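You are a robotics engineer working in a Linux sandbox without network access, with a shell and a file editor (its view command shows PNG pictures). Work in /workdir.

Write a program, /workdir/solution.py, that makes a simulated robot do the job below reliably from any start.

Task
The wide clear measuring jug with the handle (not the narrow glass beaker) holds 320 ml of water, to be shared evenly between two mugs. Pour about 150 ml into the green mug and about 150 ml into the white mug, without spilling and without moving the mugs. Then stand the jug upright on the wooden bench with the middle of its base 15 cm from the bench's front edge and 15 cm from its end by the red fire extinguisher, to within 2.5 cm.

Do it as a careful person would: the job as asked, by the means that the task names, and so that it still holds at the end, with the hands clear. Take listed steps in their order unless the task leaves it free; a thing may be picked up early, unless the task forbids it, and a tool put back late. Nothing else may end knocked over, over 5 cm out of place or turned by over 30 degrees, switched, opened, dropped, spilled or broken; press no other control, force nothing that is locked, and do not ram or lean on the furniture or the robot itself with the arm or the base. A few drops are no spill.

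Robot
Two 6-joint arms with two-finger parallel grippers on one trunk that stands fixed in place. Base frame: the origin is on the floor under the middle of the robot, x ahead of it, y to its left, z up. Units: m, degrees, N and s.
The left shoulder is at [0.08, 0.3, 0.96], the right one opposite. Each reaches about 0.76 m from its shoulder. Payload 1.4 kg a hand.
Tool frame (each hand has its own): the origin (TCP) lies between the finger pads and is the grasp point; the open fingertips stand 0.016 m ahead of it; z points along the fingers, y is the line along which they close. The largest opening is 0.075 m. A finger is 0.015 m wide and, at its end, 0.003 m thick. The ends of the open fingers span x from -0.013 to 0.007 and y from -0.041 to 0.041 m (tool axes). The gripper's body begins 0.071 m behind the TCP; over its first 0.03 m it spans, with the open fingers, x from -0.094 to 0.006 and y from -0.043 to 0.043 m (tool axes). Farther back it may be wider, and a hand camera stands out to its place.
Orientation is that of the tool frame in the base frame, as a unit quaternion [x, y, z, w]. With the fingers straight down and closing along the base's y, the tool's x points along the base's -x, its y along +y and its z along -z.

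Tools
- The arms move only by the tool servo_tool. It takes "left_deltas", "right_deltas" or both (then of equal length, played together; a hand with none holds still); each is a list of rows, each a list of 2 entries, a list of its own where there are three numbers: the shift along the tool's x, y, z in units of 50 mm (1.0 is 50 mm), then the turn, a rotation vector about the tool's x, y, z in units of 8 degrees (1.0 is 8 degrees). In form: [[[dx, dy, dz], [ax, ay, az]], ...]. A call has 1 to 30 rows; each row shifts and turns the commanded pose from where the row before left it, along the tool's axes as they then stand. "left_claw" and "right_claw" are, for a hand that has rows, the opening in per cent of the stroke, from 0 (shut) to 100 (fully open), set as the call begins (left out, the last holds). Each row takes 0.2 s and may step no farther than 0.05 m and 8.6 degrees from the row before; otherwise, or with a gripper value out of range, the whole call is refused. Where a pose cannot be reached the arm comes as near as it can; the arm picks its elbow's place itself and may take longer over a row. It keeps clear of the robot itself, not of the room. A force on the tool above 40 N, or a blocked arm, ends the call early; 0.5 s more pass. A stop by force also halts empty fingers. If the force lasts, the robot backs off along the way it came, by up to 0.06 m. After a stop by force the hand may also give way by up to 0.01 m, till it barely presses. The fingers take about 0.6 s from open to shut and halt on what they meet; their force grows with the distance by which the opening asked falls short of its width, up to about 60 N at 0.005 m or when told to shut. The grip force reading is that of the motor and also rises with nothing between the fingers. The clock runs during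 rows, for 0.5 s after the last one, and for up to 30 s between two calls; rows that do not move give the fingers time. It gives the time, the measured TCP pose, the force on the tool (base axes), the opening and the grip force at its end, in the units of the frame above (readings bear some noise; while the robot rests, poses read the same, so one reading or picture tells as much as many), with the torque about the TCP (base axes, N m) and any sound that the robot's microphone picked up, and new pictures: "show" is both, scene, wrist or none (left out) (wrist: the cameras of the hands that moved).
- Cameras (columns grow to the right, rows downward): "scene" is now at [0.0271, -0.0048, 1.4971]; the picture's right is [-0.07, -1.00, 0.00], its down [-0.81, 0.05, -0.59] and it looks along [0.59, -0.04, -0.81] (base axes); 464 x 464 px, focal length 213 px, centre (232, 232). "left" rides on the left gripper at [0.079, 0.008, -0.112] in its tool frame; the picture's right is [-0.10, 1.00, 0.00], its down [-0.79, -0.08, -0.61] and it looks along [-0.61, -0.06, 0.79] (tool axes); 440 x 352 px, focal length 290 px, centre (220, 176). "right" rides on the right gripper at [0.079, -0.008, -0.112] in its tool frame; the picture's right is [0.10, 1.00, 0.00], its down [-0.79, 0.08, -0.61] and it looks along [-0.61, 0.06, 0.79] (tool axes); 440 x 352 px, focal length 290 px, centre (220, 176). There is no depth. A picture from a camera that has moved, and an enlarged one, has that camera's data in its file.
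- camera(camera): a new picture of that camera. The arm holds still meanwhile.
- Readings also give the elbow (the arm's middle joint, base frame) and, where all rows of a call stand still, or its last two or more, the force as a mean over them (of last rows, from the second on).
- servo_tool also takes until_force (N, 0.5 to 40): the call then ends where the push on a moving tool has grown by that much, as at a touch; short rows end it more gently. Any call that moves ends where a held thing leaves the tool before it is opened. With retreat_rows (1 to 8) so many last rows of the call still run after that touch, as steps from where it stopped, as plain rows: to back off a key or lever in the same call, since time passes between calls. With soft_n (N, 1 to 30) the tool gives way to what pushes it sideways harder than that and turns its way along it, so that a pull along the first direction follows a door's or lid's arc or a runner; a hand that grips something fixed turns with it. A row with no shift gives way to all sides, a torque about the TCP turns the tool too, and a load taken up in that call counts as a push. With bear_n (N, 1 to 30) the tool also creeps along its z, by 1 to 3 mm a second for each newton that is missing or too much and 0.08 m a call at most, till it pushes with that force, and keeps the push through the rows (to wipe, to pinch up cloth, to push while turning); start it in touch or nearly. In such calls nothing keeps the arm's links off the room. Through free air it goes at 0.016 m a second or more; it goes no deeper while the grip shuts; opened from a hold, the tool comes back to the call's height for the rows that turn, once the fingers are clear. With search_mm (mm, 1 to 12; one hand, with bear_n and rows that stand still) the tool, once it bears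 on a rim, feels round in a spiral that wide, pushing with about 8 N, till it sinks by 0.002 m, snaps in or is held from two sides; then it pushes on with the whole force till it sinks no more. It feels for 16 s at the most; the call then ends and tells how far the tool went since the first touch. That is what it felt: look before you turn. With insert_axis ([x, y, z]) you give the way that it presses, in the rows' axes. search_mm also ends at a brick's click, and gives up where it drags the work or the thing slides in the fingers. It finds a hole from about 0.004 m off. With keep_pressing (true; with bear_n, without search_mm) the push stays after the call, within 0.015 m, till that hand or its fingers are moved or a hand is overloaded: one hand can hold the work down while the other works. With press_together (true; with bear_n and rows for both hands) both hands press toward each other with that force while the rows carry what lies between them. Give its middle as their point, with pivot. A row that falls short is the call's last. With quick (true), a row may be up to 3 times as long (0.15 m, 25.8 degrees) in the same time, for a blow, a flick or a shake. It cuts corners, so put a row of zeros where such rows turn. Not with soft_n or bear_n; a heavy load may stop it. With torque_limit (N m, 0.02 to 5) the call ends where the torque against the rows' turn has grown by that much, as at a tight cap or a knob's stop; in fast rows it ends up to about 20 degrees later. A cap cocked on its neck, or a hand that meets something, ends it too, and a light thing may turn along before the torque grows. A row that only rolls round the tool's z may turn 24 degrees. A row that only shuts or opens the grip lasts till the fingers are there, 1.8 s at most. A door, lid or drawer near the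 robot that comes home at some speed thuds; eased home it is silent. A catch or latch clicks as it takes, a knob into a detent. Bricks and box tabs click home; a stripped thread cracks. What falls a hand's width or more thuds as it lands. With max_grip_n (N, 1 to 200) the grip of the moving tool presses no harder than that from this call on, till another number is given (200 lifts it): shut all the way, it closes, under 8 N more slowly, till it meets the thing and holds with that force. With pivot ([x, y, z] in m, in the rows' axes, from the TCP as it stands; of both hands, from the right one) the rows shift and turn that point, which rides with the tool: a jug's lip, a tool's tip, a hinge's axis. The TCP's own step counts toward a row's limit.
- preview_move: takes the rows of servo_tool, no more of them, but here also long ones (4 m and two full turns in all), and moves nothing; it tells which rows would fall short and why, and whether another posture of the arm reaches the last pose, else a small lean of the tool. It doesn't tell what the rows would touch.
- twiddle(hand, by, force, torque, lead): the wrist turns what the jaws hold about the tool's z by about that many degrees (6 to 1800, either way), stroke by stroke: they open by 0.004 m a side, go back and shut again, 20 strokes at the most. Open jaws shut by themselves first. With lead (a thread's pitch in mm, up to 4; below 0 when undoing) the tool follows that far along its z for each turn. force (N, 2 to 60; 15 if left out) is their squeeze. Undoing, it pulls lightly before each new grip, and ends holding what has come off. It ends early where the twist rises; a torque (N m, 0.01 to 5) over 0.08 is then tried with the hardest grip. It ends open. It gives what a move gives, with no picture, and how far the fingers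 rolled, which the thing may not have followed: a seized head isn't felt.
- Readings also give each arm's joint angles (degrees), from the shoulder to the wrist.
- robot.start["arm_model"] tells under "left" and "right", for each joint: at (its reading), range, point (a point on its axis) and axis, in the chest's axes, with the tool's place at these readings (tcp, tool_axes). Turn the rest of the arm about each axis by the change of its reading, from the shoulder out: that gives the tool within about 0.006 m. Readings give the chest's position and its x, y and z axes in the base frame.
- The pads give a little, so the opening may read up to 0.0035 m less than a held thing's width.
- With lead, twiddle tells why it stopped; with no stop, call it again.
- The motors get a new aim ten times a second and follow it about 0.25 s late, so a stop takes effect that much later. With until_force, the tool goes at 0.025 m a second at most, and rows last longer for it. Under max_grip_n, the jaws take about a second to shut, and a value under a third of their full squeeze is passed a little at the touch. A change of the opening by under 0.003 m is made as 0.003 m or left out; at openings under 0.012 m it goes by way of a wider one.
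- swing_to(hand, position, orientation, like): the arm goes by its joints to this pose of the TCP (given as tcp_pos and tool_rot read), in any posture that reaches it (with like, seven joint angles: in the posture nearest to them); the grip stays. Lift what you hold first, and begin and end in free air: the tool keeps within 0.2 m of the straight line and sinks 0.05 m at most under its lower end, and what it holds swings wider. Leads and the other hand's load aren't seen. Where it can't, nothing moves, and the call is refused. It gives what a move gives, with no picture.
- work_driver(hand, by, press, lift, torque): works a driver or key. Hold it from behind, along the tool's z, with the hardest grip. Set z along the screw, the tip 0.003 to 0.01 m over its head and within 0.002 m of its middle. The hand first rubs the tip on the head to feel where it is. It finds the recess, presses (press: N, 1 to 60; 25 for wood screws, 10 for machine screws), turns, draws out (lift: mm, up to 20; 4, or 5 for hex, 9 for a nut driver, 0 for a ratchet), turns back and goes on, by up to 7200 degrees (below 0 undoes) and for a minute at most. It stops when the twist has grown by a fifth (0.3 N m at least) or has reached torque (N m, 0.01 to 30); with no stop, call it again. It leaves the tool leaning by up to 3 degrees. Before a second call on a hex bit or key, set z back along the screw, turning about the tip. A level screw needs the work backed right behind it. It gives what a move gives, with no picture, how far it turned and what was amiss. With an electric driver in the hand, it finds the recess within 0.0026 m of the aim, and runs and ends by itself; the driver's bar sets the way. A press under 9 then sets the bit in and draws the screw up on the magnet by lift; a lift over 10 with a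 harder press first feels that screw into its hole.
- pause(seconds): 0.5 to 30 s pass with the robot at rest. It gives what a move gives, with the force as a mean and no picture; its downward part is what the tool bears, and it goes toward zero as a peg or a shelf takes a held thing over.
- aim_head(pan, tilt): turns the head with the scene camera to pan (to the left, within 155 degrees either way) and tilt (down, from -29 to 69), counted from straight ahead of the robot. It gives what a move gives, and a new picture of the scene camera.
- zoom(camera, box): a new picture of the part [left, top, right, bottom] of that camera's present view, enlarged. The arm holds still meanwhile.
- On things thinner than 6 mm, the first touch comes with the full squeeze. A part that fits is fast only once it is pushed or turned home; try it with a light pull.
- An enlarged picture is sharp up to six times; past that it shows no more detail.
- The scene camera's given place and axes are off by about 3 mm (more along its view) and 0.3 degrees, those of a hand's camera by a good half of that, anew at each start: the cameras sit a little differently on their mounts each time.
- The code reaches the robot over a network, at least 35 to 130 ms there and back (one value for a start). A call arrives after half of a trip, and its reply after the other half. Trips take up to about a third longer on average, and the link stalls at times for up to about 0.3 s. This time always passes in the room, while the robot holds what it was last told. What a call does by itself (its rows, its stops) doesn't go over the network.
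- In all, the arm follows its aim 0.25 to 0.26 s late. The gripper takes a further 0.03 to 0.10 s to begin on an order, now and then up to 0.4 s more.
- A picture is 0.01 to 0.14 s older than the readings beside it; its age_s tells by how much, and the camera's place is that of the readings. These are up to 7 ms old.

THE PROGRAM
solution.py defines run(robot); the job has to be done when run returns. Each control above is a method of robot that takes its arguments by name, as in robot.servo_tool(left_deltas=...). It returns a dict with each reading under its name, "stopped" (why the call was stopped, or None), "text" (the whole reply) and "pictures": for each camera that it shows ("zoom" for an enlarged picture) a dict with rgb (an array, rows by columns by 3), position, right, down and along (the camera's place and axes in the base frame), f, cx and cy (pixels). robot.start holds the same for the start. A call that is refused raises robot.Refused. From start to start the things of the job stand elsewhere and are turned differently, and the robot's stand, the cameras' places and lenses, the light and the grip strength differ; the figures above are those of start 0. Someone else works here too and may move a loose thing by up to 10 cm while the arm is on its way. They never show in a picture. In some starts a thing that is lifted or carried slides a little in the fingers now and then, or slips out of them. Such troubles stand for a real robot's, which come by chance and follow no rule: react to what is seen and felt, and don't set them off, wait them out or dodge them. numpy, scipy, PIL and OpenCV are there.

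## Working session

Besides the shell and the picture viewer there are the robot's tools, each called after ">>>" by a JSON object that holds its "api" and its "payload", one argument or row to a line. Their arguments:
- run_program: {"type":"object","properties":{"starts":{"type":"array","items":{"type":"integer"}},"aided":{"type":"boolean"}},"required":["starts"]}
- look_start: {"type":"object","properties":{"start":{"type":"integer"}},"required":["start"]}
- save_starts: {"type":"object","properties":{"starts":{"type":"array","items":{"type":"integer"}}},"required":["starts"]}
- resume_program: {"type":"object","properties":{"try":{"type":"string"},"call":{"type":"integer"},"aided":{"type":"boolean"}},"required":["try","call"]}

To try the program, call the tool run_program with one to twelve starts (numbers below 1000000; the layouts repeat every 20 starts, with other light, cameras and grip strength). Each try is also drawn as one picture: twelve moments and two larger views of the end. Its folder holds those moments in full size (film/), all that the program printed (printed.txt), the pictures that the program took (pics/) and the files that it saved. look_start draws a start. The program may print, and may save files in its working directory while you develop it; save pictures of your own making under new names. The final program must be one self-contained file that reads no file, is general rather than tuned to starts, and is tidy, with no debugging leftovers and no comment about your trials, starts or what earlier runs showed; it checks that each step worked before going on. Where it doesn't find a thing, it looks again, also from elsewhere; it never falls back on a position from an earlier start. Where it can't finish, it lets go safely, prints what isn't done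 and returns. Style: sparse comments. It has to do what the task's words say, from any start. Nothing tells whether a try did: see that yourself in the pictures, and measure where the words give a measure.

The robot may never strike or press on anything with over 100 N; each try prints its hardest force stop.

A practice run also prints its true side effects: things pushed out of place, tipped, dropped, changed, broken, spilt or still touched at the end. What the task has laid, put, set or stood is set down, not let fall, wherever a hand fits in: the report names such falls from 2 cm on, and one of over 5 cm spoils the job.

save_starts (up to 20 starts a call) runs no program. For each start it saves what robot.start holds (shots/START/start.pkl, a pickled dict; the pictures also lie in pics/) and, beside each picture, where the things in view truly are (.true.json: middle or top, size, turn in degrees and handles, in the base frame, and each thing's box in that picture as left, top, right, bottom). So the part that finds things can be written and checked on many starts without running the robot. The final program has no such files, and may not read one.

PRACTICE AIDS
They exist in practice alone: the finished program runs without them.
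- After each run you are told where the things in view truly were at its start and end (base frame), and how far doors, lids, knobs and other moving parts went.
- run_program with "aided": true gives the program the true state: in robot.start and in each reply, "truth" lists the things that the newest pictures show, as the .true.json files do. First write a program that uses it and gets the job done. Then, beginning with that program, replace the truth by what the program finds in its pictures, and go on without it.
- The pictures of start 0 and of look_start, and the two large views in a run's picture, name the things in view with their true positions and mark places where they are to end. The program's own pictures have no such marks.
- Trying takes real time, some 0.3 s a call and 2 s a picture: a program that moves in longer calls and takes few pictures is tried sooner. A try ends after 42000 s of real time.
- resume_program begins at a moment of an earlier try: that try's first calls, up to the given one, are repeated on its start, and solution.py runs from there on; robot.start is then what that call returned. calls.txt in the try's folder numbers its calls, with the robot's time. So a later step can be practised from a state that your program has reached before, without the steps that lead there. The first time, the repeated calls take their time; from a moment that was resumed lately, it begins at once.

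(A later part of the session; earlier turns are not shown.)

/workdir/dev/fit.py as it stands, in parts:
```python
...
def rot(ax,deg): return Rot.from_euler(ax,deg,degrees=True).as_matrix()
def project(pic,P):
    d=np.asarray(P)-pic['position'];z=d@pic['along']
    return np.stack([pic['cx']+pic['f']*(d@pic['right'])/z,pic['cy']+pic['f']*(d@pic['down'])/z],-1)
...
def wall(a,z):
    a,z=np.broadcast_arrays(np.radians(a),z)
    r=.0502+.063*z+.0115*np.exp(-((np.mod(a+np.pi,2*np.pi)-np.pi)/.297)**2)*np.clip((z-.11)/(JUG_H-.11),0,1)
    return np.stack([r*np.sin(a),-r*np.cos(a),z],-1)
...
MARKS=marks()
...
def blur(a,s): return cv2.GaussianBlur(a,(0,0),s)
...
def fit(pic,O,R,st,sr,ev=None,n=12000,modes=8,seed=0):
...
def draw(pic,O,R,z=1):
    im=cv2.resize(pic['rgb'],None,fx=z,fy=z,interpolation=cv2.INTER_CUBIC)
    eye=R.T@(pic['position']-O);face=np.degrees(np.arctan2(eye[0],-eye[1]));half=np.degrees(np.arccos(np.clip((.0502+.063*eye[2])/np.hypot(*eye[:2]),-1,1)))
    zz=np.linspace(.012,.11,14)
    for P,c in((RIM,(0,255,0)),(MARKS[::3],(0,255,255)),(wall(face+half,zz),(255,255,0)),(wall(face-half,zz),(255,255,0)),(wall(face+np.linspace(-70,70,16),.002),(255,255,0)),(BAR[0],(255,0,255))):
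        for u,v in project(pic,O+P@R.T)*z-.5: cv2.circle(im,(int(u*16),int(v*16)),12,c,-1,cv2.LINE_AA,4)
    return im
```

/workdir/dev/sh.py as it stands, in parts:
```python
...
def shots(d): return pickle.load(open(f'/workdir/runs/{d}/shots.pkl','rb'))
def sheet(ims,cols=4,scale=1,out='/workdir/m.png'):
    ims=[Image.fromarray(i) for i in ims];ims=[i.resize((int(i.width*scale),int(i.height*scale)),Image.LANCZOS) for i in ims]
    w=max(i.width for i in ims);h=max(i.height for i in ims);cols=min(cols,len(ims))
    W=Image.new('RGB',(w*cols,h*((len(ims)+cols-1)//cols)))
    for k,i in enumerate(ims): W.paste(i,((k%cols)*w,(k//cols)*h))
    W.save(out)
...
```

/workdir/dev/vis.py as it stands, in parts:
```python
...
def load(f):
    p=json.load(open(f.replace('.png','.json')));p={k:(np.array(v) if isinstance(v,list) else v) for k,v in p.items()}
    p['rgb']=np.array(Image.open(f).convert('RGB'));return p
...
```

View /workdir/m.png

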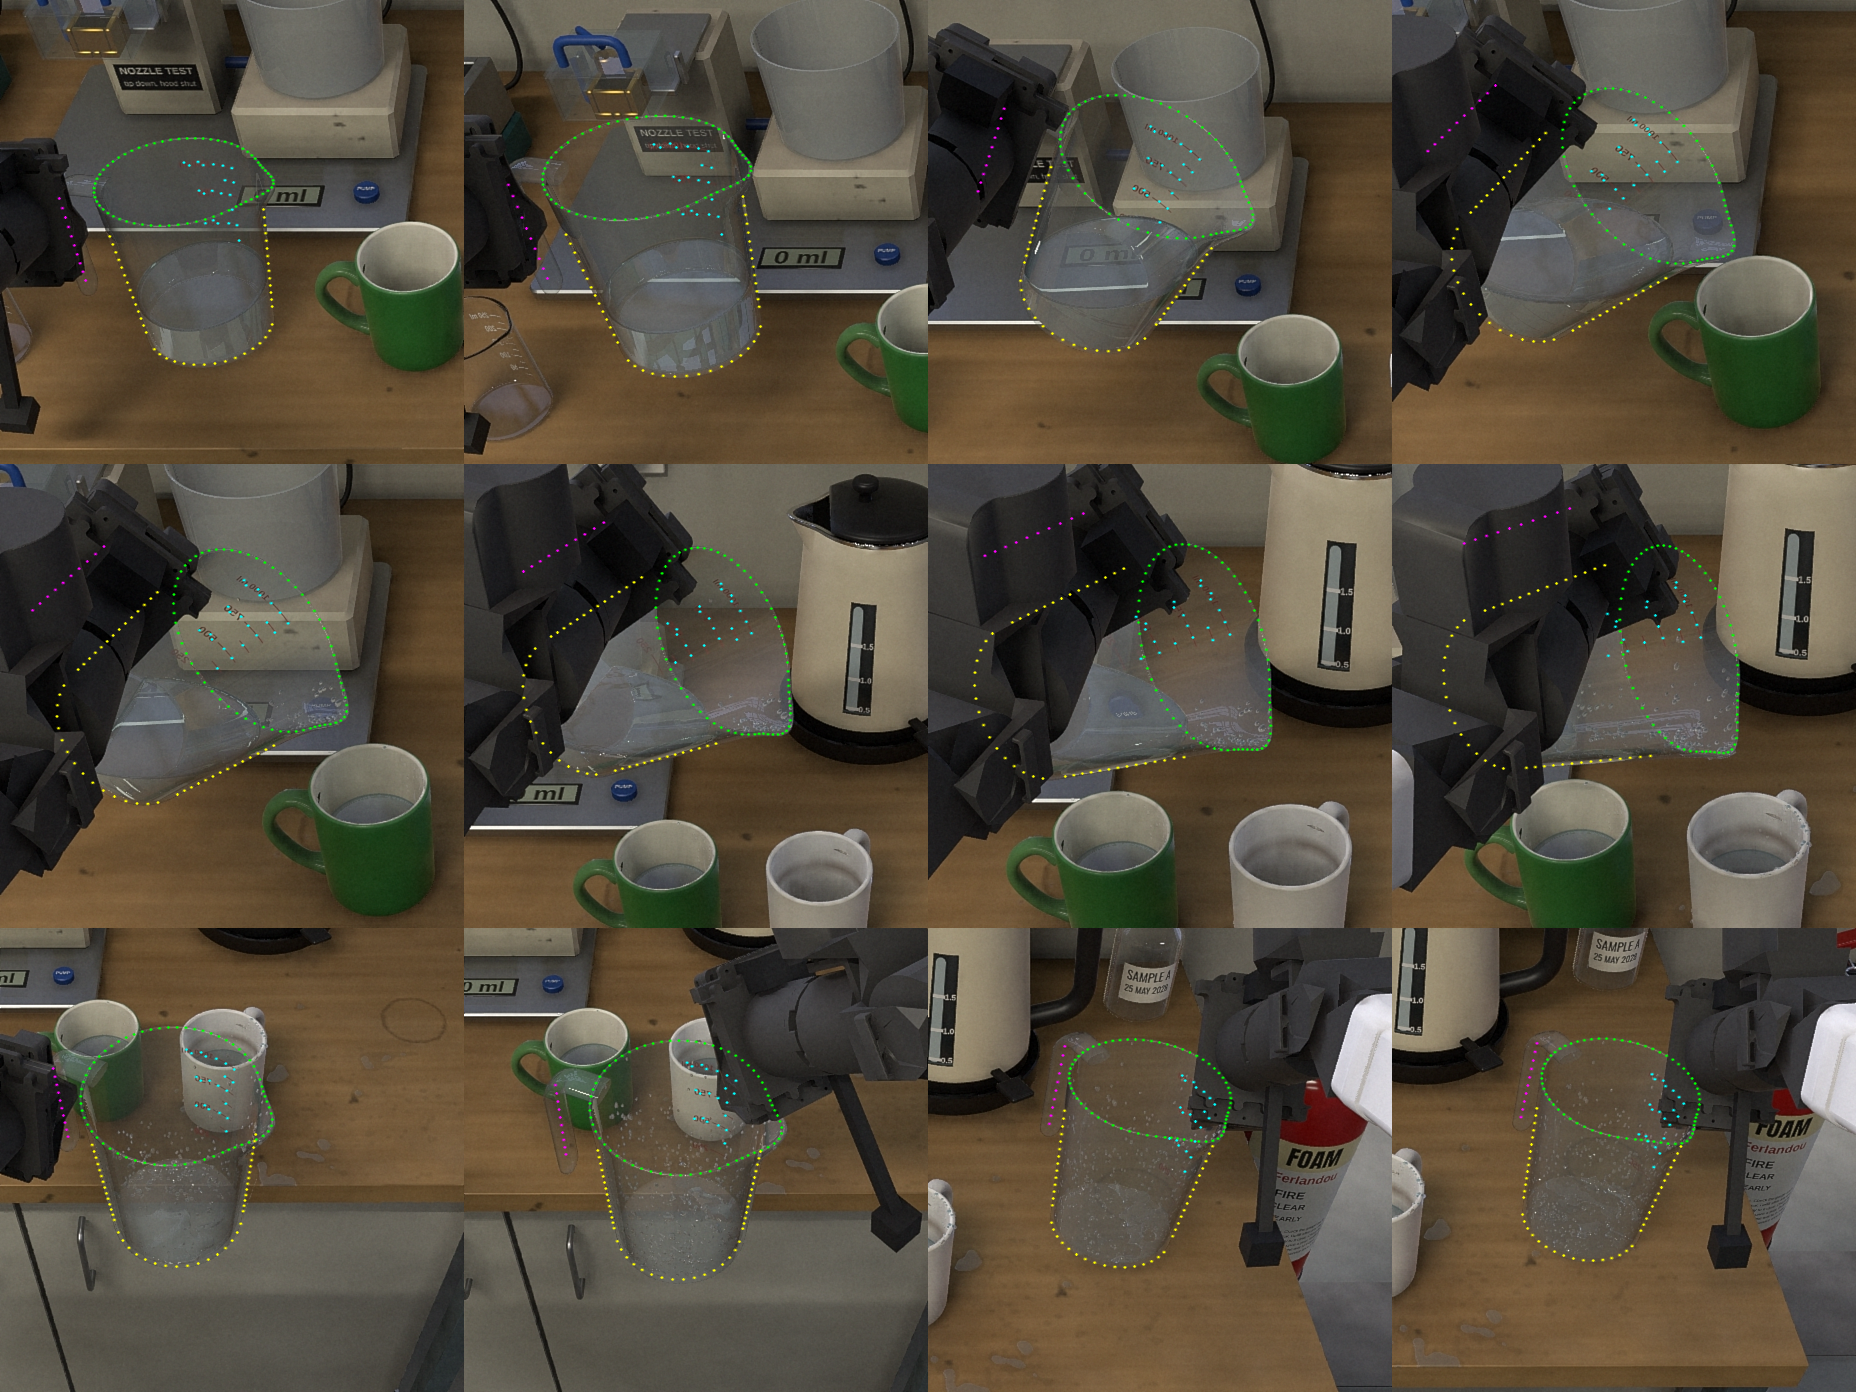

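```bash
cd /workdir; python3 dev/t1.py 010_start1,010_start10
cat > dev/t2.py <<'E'
import sys,time;sys.path.insert(0,'/workdir/dev')
from fit import *;from sh import *
np.set_printoptions(precision=2,suppress=True,linewidth=170)
ims=[]
for d in sys.argv[1].split(','):
  S=shots(d)
  j=[o for o in S[0]['truth'] if o['name']=='measuring jug'][0];R=rot('z',j['yaw']-90);O=np.array(j['centre'])-R@[0,.0165,0];O[2]=.86
  for s in S:
    if s['tag'] not in sys.argv[2].split(','): continue
    t=time.time();p,Rt=s['left'];pic=s['pic']
    o,r,sc,al,parts=fit(pic,O,R,.014,3.5)
    E=R@r.T; ptrue=O+E@(p-o)
    print(d,'%-7s'%s['tag'],'tcp err',np.round((ptrue-p)*1000),np.round(np.degrees(Rot.from_matrix(E).as_rotvec()),1),al,parts,'%.1fs'%(time.time()-t))
    ims.append(draw(pic,o,r))
sheet(ims[:20],4)
E
python3 dev/t2.py 010_start1,010_start2,010_start10,010_start14 pre11,pre10,pre5,at
```

```text
010_start1 lifted  [14.  5. -6.] [0.7 2.6 0.3] tilt 2.1 [1.18, 1.18, 1.17, 0.95] [0.48 0.48 0.37 0.2 ] 0.9s
010_start1 up      [13.  5. -5.] [ 0.7  2.9 -0.2] tilt 2.9 [1.13, 1.13, 1.13] [0.51 0.45 0.2  0.15] 0.8s
010_start1 mid0    [15.  3. -3.] [1.1 1.9 1.9] tilt 0.6 [1.06, 1.06, 1.06, 1.05] [0.46 0.42 0.22 0.21] 0.8s
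010_start1 ready0  [18.  4. -8.] [0.8 0.9 2. ] tilt 0.6 [0.82, 0.82, 0.82, 0.52] [0.26 0.45 0.18 0.13] 0.8s
010_start1 after0  [17.  3. -5.] [0.1 1.1 1.6] tilt -0.2 [0.79, 0.79, 0.79, 0.78, 0.78, 0.78] [0.3  0.42 0.08 0.06] 0.8s
010_start1 mid1    [ 7.  1. -1.] [1.4 0.1 1.5] tilt 1.2 [0.67, 0.6, 0.59, 0.57, 0.44, 0.38] [0.17 0.43 0.16 0.01] 0.8s
010_start1 ready1  [5. 1. 4.] [0.8 1.5 1.4] tilt 0.1 [0.62, 0.62, 0.61, 0.61, 0.54, 0.37, 0.35, 0.33] [ 0.22  0.33  0.17 -0.01] 0.9s
010_start1 after1  [16.  0. -9.] [ 0.8 -2.4  2. ] tilt 1.8 [0.6, 0.53, 0.53, 0.53, 0.23, 0.2, 0.18, 0.17] [0.27 0.24 0.16 0.  ] 0.9s
010_start1 hand    [10.  2. -7.] [ 2.1  1.6 -0. ] tilt 1.4 [1.32, 1.32, 1.32, 1.32] [0.62 0.49 0.32 0.08] 0.8s
010_start1 taken   [ 8.  2. -7.] [ 1.3 -0.5  0. ] tilt 0.8 [0.99, 0.99, 0.99, 0.99] [0.47 0.36 0.27 0.06] 0.8s
010_start1 hover   [10. -2. -7.] [ 1.  -0.3 -0.3] tilt 1.0 [1.07, 1.07, 1.07, 1.07] [0.49 0.39 0.38 0.01] 0.8s
010_start1 down    [ 16.  -2. -12.] [ 0.6 -0.4 -1.6] tilt 0.6 [0.97, 0.97, 0.97] [0.43 0.38 0.2  0.17] 0.8s
010_start10 lifted  [ 10.   6. -11.] [ 0.8 -2.   0.2] tilt -2.1 [1.12, 1.12] [0.52 0.39 0.19 0.3 ] 0.8s
010_start10 up      [ 5.  5. -3.] [-0.5 -1.6  0.1] tilt -1.2 [1.29, 1.29, 1.29, 1.29, 1.29, 1.29, 1.29] [0.61 0.47 0.37 0.04] 0.8s
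010_start10 mid0    [ 8.  6. -5.] [-0.1 -1.2 -1. ] tilt 0.1 [1.12, 1.12, 1.12] [0.47 0.44 0.27 0.23] 0.7s
010_start10 ready0  [ 8.  4. -7.] [ 0.2 -0.8 -0.5] tilt 0.3 [0.9, 0.9, 0.9, 0.9, 0.9, 0.9, 0.74] [0.35 0.43 0.16 0.09] 0.9s
010_start10 after0  [15.  5. -8.] [-0.9  2.  -0.6] tilt -1.3 [0.68, 0.68, 0.67, 0.67, 0.66] [ 0.25  0.33  0.25 -0.  ] 0.8s
010_start10 mid1    [ 5.  4. -1.] [-0.3  1.  -0.9] tilt -0.6 [0.69, 0.69, 0.69, 0.69, 0.69, 0.61] [ 0.29  0.3   0.24 -0.02] 0.8s
010_start10 ready1  [2. 4. 1.] [-0.3  1.4 -0.6] tilt -0.7 [0.48, 0.48, 0.48, 0.22, 0.2, 0.19, 0.17, 0.13] [ 0.27  0.14  0.12 -0.  ] 0.9s
010_start10 after1  [6. 2. 3.] [-2.1  0.3  0. ] tilt -2.1 [0.33, 0.32, 0.32, 0.22, 0.2] [0.23 0.02 0.09 0.05] 0.8s
010_start10 hand    [ 6.  3. -4.] [-1.5 -1.2  0.2] tilt 1.1 [1.16, 1.15, 1.13, 1.13, 1.13, 1.13] [0.57 0.39 0.37 0.09] 0.8s
010_start10 taken   [  9.   2. -11.] [ 0.5 -1.7 -1.2] tilt 1.7 [0.94, 0.94, 0.94, 0.93] [0.4  0.32 0.43 0.25] 0.8s
010_start10 hover   [14. -1. -6.] [-0.2 -0.2  0.2] tilt 0.2 [0.99, 0.96, 0.96, 0.96] [0.5  0.32 0.19 0.12] 0.7s
010_start10 down    [ 24.  -0. -17.] [-0.6 -1.  -3.5] tilt 1.2 [1.05, 1.05, 1.05] [0.5  0.33 0.24 0.38] 0.7s
010_start1 pre11   tcp err [  2.   8. -13.] [ 6.2  2.8 -4.4] [0.68, 0.67, 0.67, 0.66, 0.4, 0.34] [0.1  0.47 0.28 0.32] 0.7s
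010_start1 pre10   tcp err [  8.  -3. -21.] [5.8 1.2 0.6] [0.72, 0.4, 0.37, 0.35, 0.33, 0.33, 0.33, 0.27] [0.16 0.42 0.36 0.22] 0.6s
010_start1 pre5    tcp err [ 13.   4. -18.] [ 6.3  1.3 -4. ] [0.58, 0.54, 0.53, 0.52, 0.52, 0.34, 0.23, 0.21] [0.14 0.45 0.01 0.  ] 0.6s
010_start1 at      tcp err [  5.   6. -15.] [ 6.2  4.4 -3.4] [0.48, 0.48, 0.48, 0.48, 0.48, 0.48, 0.48, 0.47] [0.04 0.44 0.14 0.  ] 0.6s
010_start2 pre11   tcp err [ -6.  -6. -15.] [1.5 1.3 1. ] [0.6, 0.6, 0.59, 0.59, 0.51, 0.48, 0.3] [0.13 0.38 0.2  0.14] 0.6s
010_start2 pre10   tcp err [  3.  -3. -13.] [ 0.8  3.2 -0.1] [0.63, 0.63, 0.63, 0.63, 0.32, 0.32, 0.27] [0.12 0.38 0.49 0.  ] 0.6s
010_start2 pre5    tcp err [ 11.   4. -20.] [-0.5  0.4 -3. ] [0.54, 0.54, 0.54, 0.54, 0.54, 0.53, 0.51, 0.46] [0.11 0.41 0.07 0.  ] 0.7s
010_start2 at      tcp err [ -3.  -4. -11.] [1.1 4.4 4. ] [0.5, 0.45, 0.45, 0.45, 0.45, 0.45, 0.45, 0.45] [0.03 0.43 0.22 0.  ] 0.6s
010_start10 pre11   tcp err [-4.  3. 23.] [ 2.5 -1.1 -2. ] [0.87, 0.78, 0.78, 0.78, 0.78, 0.75, 0.58] [0.2  0.57 0.32 0.  ] 0.6s
010_start10 pre10   tcp err [-9. -0. 18.] [ 3.2 -3.7 -1.9] [0.86, 0.86, 0.86, 0.86, 0.85, 0.81, 0.5, 0.34] [0.23 0.53 0.31 0.  ] 0.6s
010_start10 pre5    tcp err [-11.   1.  18.] [ 2.7 -3.8 -1. ] [0.74, 0.74, 0.74, 0.73, 0.73, 0.73, 0.73, 0.6] [0.17 0.51 0.15 0.  ] 0.7s
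010_start10 at      tcp err [-5. 13. 23.] [ 3.4  0.3 -6.3] [0.61, 0.61, 0.61, 0.61, 0.61, 0.61, 0.6, 0.6] [0.13 0.44 0.15 0.  ] 0.6s
010_start14 pre11   tcp err [-14.  -3.  11.] [-2.2 -4.   2.8] [0.72, 0.72, 0.72, 0.72, 0.69, 0.47, 0.47, 0.47] [0.17 0.49 0.19 0.  ] 0.6s
010_start14 pre10   tcp err [-14.  -4.  16.] [-0.7 -4.3  0.4] [0.78, 0.78, 0.78, 0.78, 0.77, 0.46, 0.39, 0.28] [0.22 0.46 0.28 0.  ] 0.6s
010_start14 pre5    tcp err [-15.  -2.  17.] [-0.7 -4.5  1.1] [0.69, 0.69, 0.69, 0.69, 0.69, 0.69, 0.69, 0.69] [0.14 0.48 0.22 0.  ] 0.7s
010_start14 at      tcp err [-14.   9.  20.] [-0.7 -2.3 -2.4] [0.61, 0.61, 0.61, 0.61, 0.61, 0.61, 0.61, 0.61] [0.12 0.46 0.12 0.  ] 0.6s
```

View /workdir/m.png

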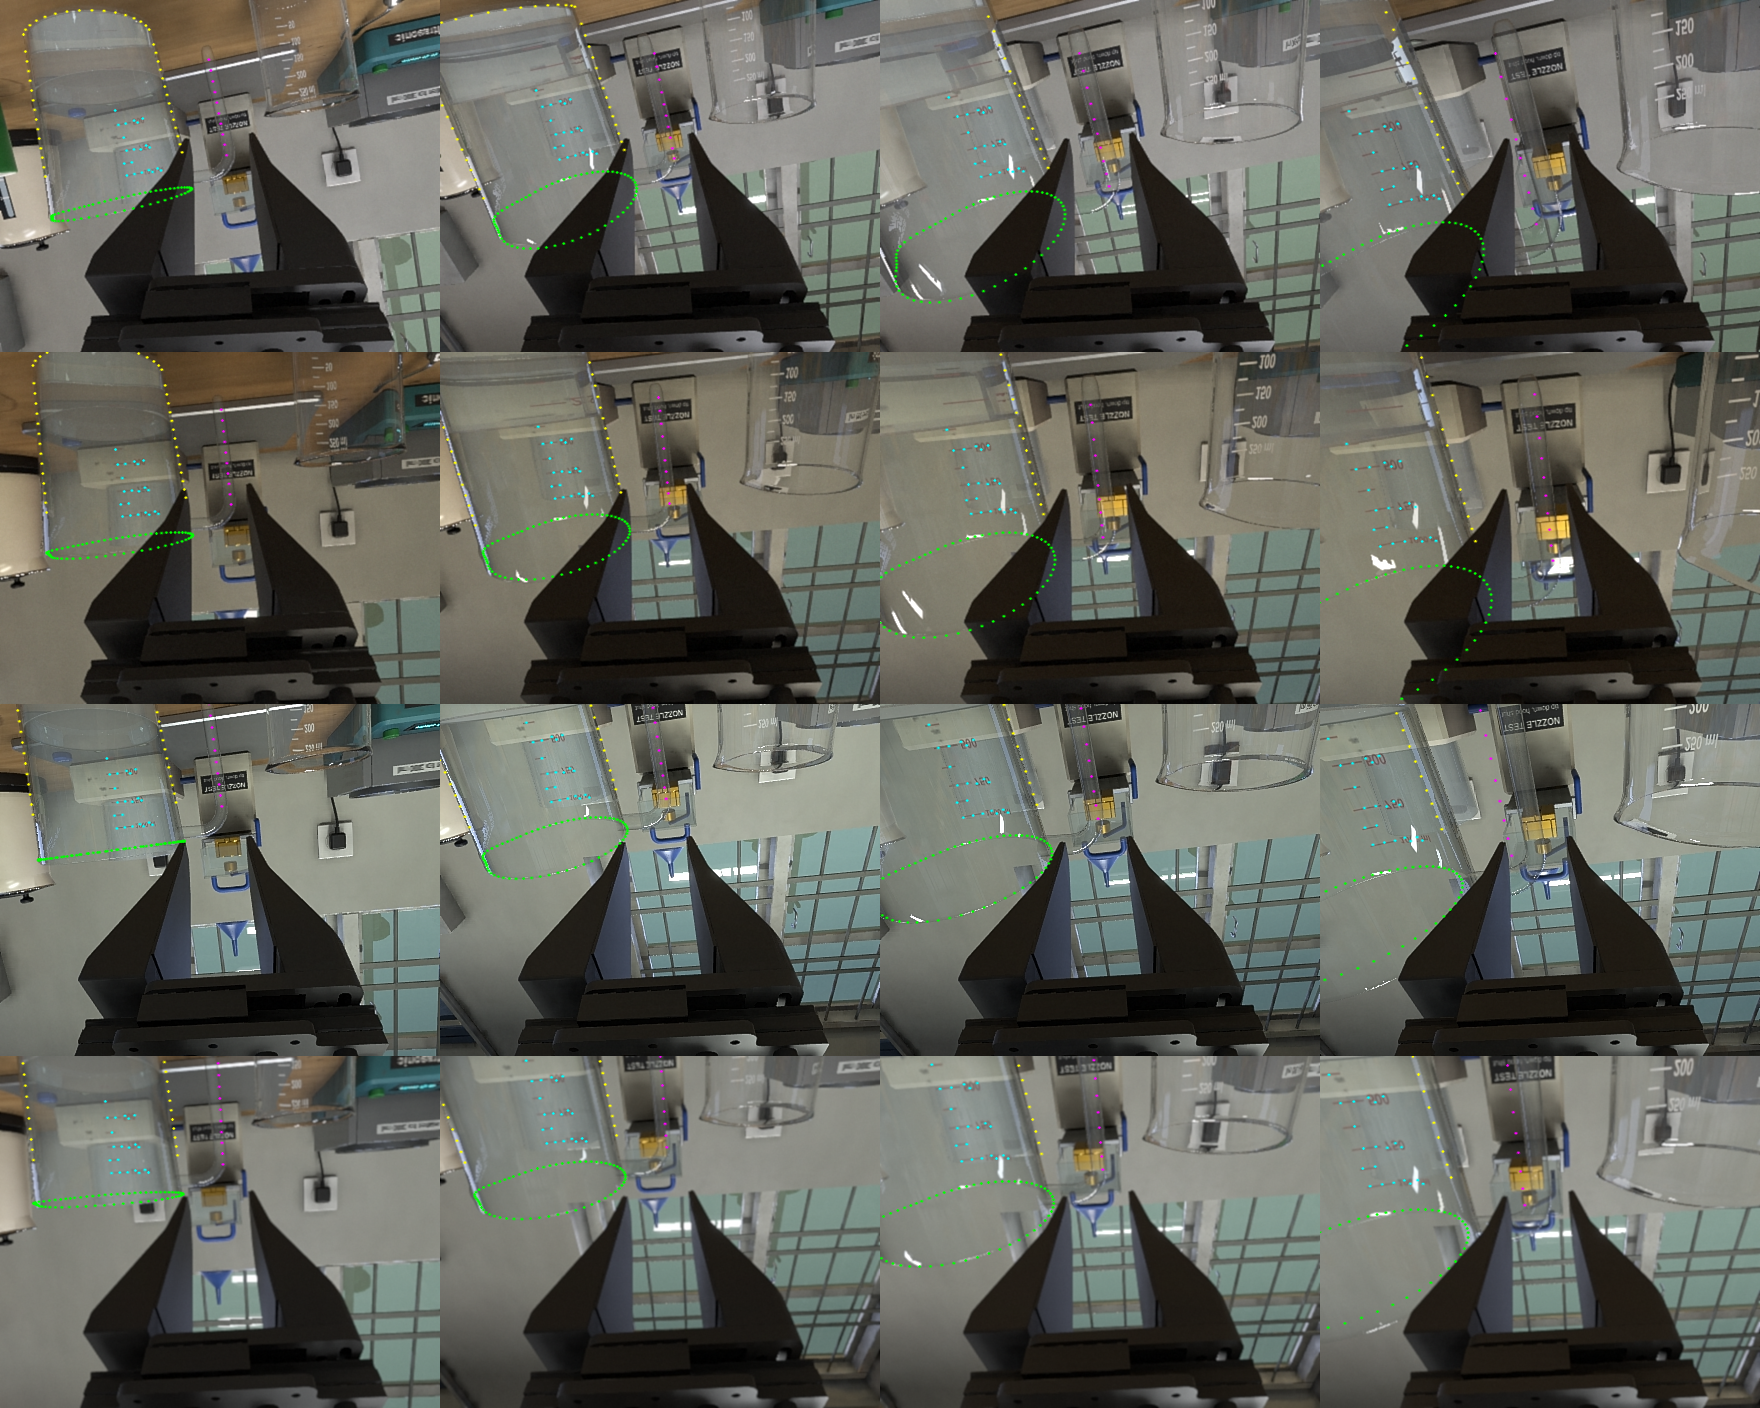

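```bash
cd /workdir; cat > dev/t3.py <<'E'
import sys,time,pickle;sys.path.insert(0,'/workdir/dev')
from fit import *;from sh import *
fits=[]
for d in ('010_start1','010_start2','010_start10','010_start14'):
  S=shots(d)
  j=[o for o in S[0]['truth'] if o['name']=='measuring jug'][0];R=rot('z',j['yaw']-90);O=np.array(j['centre'])-R@[0,.0165,0];O[2]=.86
  first=True
  for s in S:
    if 'prior' in s and d!='010_start14': o,r,sc,al,parts=fit(s['pic'],*s['true'],.014,3)
    elif s['tag'] in('pre11','pre10','pre5'): o,r,sc,al,parts=fit(s['pic'],O,R,.014,3)
    elif s['tag']=='jug' and first: o,r,sc,al,parts=fit(s['pic'],O,R,.014,.3);first=False;print(d,(o-O)*1000,al)
    else: continue
    fits.append((d,s['tag'],s['pic'],o,r,sc))
pickle.dump(fits,open('/tmp/fits.pkl','wb'))
E
python3 dev/t3.py
cat > dev/t4.py <<'E'
import sys,time,pickle;sys.path.insert(0,'/workdir/dev')
from fit import *;from sh import *
fits=pickle.load(open('/tmp/fits.pkl','rb'))
def samp(m,pic,P):
    uv=np.float32(project(pic,P)-.5);return cv2.remap(m,uv[...,0],uv[...,1],cv2.INTER_LINEAR,borderMode=cv2.BORDER_REPLICATE)
out=[]
for sel in (lambda t:t in('lifted','up','mid0','jug','hand','ready0'),lambda t:t.startswith('pre')):
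    a,z=np.meshgrid(np.linspace(55,125,420),np.linspace(.15,0,900));acc=0;acc2=0;n=0
    y,zz=np.meshgrid(np.linspace(.04,.12,480),np.linspace(.15,0,900));hs=[]
    for d,t,pic,o,r,sc in fits:
        if not sel(t): continue
        f=pic['rgb'].astype(np.float32);red=f[...,0]-2*f[...,1]+f[...,2];red=red+128-cv2.medianBlur(np.uint8(np.clip(red+128,0,255)),15)
        acc=acc+samp(red,pic,o+wall(a,z)@r.T);n+=1
        g=f.mean(2);g=np.clip(g-blur(g,5),-12,12)
        if t in('jug','pre11','pre10','pre5'): hs.append(samp(g,pic,o+np.stack([0*y,y,zz],-1)@r.T))
    im=np.dstack([np.uint8(np.clip(acc/n*10+30,0,255))]*3)
    for P in MARKS:
        cv2.circle(im,(int((np.degrees(np.arctan2(P[0],-P[1]))-55)*6),int((.15-P[2])*6000)),1,(0,255,255),-1)
    h=np.dstack([np.uint8(np.clip(np.mean(hs,0)*14+128,0,255))]*3)
    for k in range(0,480,60): h[::6,k]=(255,0,0)
    for k in range(0,900,60): h[k,::6]=(255,0,0)
    out+=[im,h]
sheet(out,4)
E
python3 dev/t4.py
```

```text
010_start1 [10.39638327  6.66762558 -5.25359197] [1.26]
010_start2 [ 5.12241678 10.2094241  -2.24765943] [1.19]
010_start10 [ 9.06937281  5.27592833 -7.3091853 ] [1.22]
010_start14 [ 6.10999972 11.67733071 -4.78318095] [1.34]
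```

View /workdir/m.png

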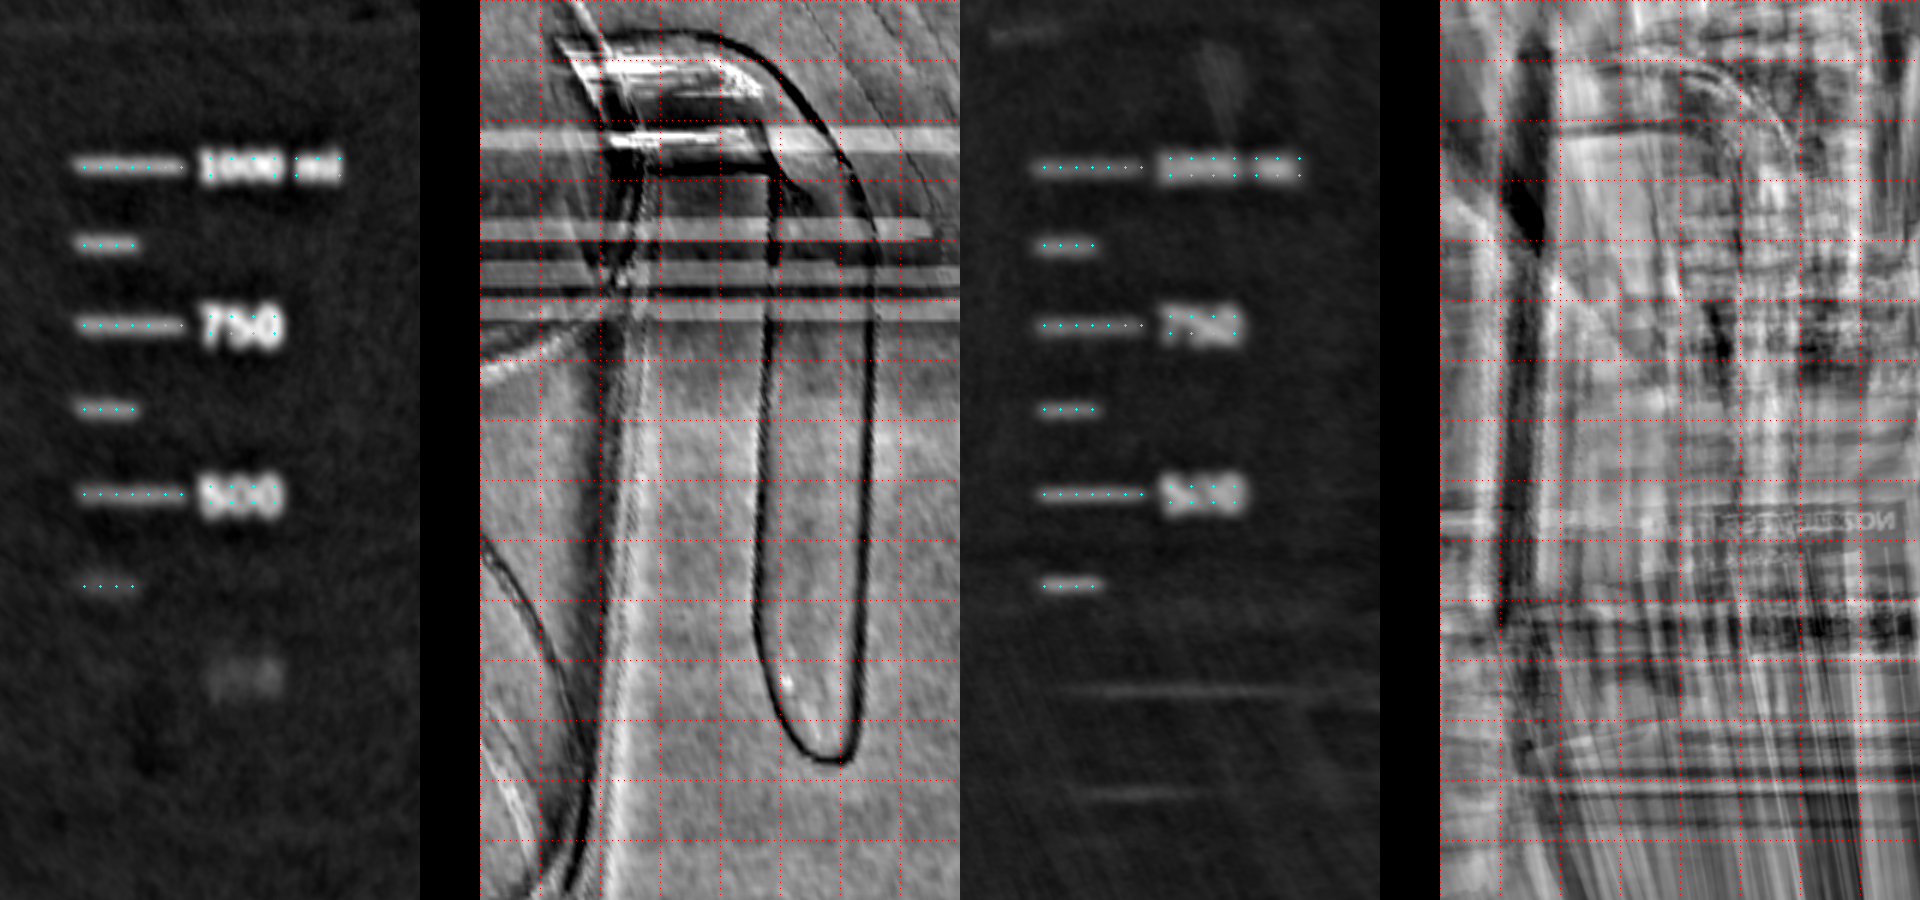

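```bash
cd /workdir; cat > dev/t5.py <<'E'
import sys,time,pickle;sys.path.insert(0,'/workdir/dev')
from fit import *;from sh import *
def mugc(m):
    ya=np.radians(m['yaw']); M=np.array(m['centre'])-0.019*np.array([np.cos(ya),np.sin(ya),0]); M[2]=0.955; return M
ims=[]
for d in ('010_start1','010_start2','010_start10'):
  S=shots(d);Ms=sorted([mugc(m) for m in S[0]['truth'] if m['name']=='mug'],key=lambda m:-m[1])
  if d[-1]=='1': print([m for m in S[0]['truth'] if m['name'] in('mug','measuring jug')])
  for s in S:
    if s['tag'] in('mug0','mug1','final0','final1'):
        u,v=project(s['pic'],Ms[int(s['tag'][-1])]-[0,0,.035]).astype(int)
        ims.append(cv2.resize(s['pic']['rgb'][v-100:v+100,u-85:u+85],None,fx=2.7,fy=2.7,interpolation=cv2.INTER_CUBIC))
sheet(ims,4)
E
python3 dev/t5.py
```

```text
[{'name': 'measuring jug', 'centre': [0.586, 0.199, 0.932], 'size': [0.173, 0.12, 0.145], 'yaw': 90.0, 'tilt': 0, 'foot_top_z': [0.86, 1.005], 'handles': [[0.586, 0.279, 0.94]]}, {'name': 'mug', 'centre': [0.6, 0.016, 0.907], 'size': [0.116, 0.078, 0.095], 'yaw': 164.0, 'tilt': 0, 'foot_top_z': [0.86, 0.955], 'handles': [[0.548, 0.031, 0.915]]}, {'name': 'mug', 'centre': [0.548, -0.116, 0.907], 'size': [0.116, 0.078, 0.095], 'yaw': 162.0, 'tilt': 0, 'foot_top_z': [0.86, 0.955], 'handles': [[0.497, -0.099, 0.915]]}]
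```

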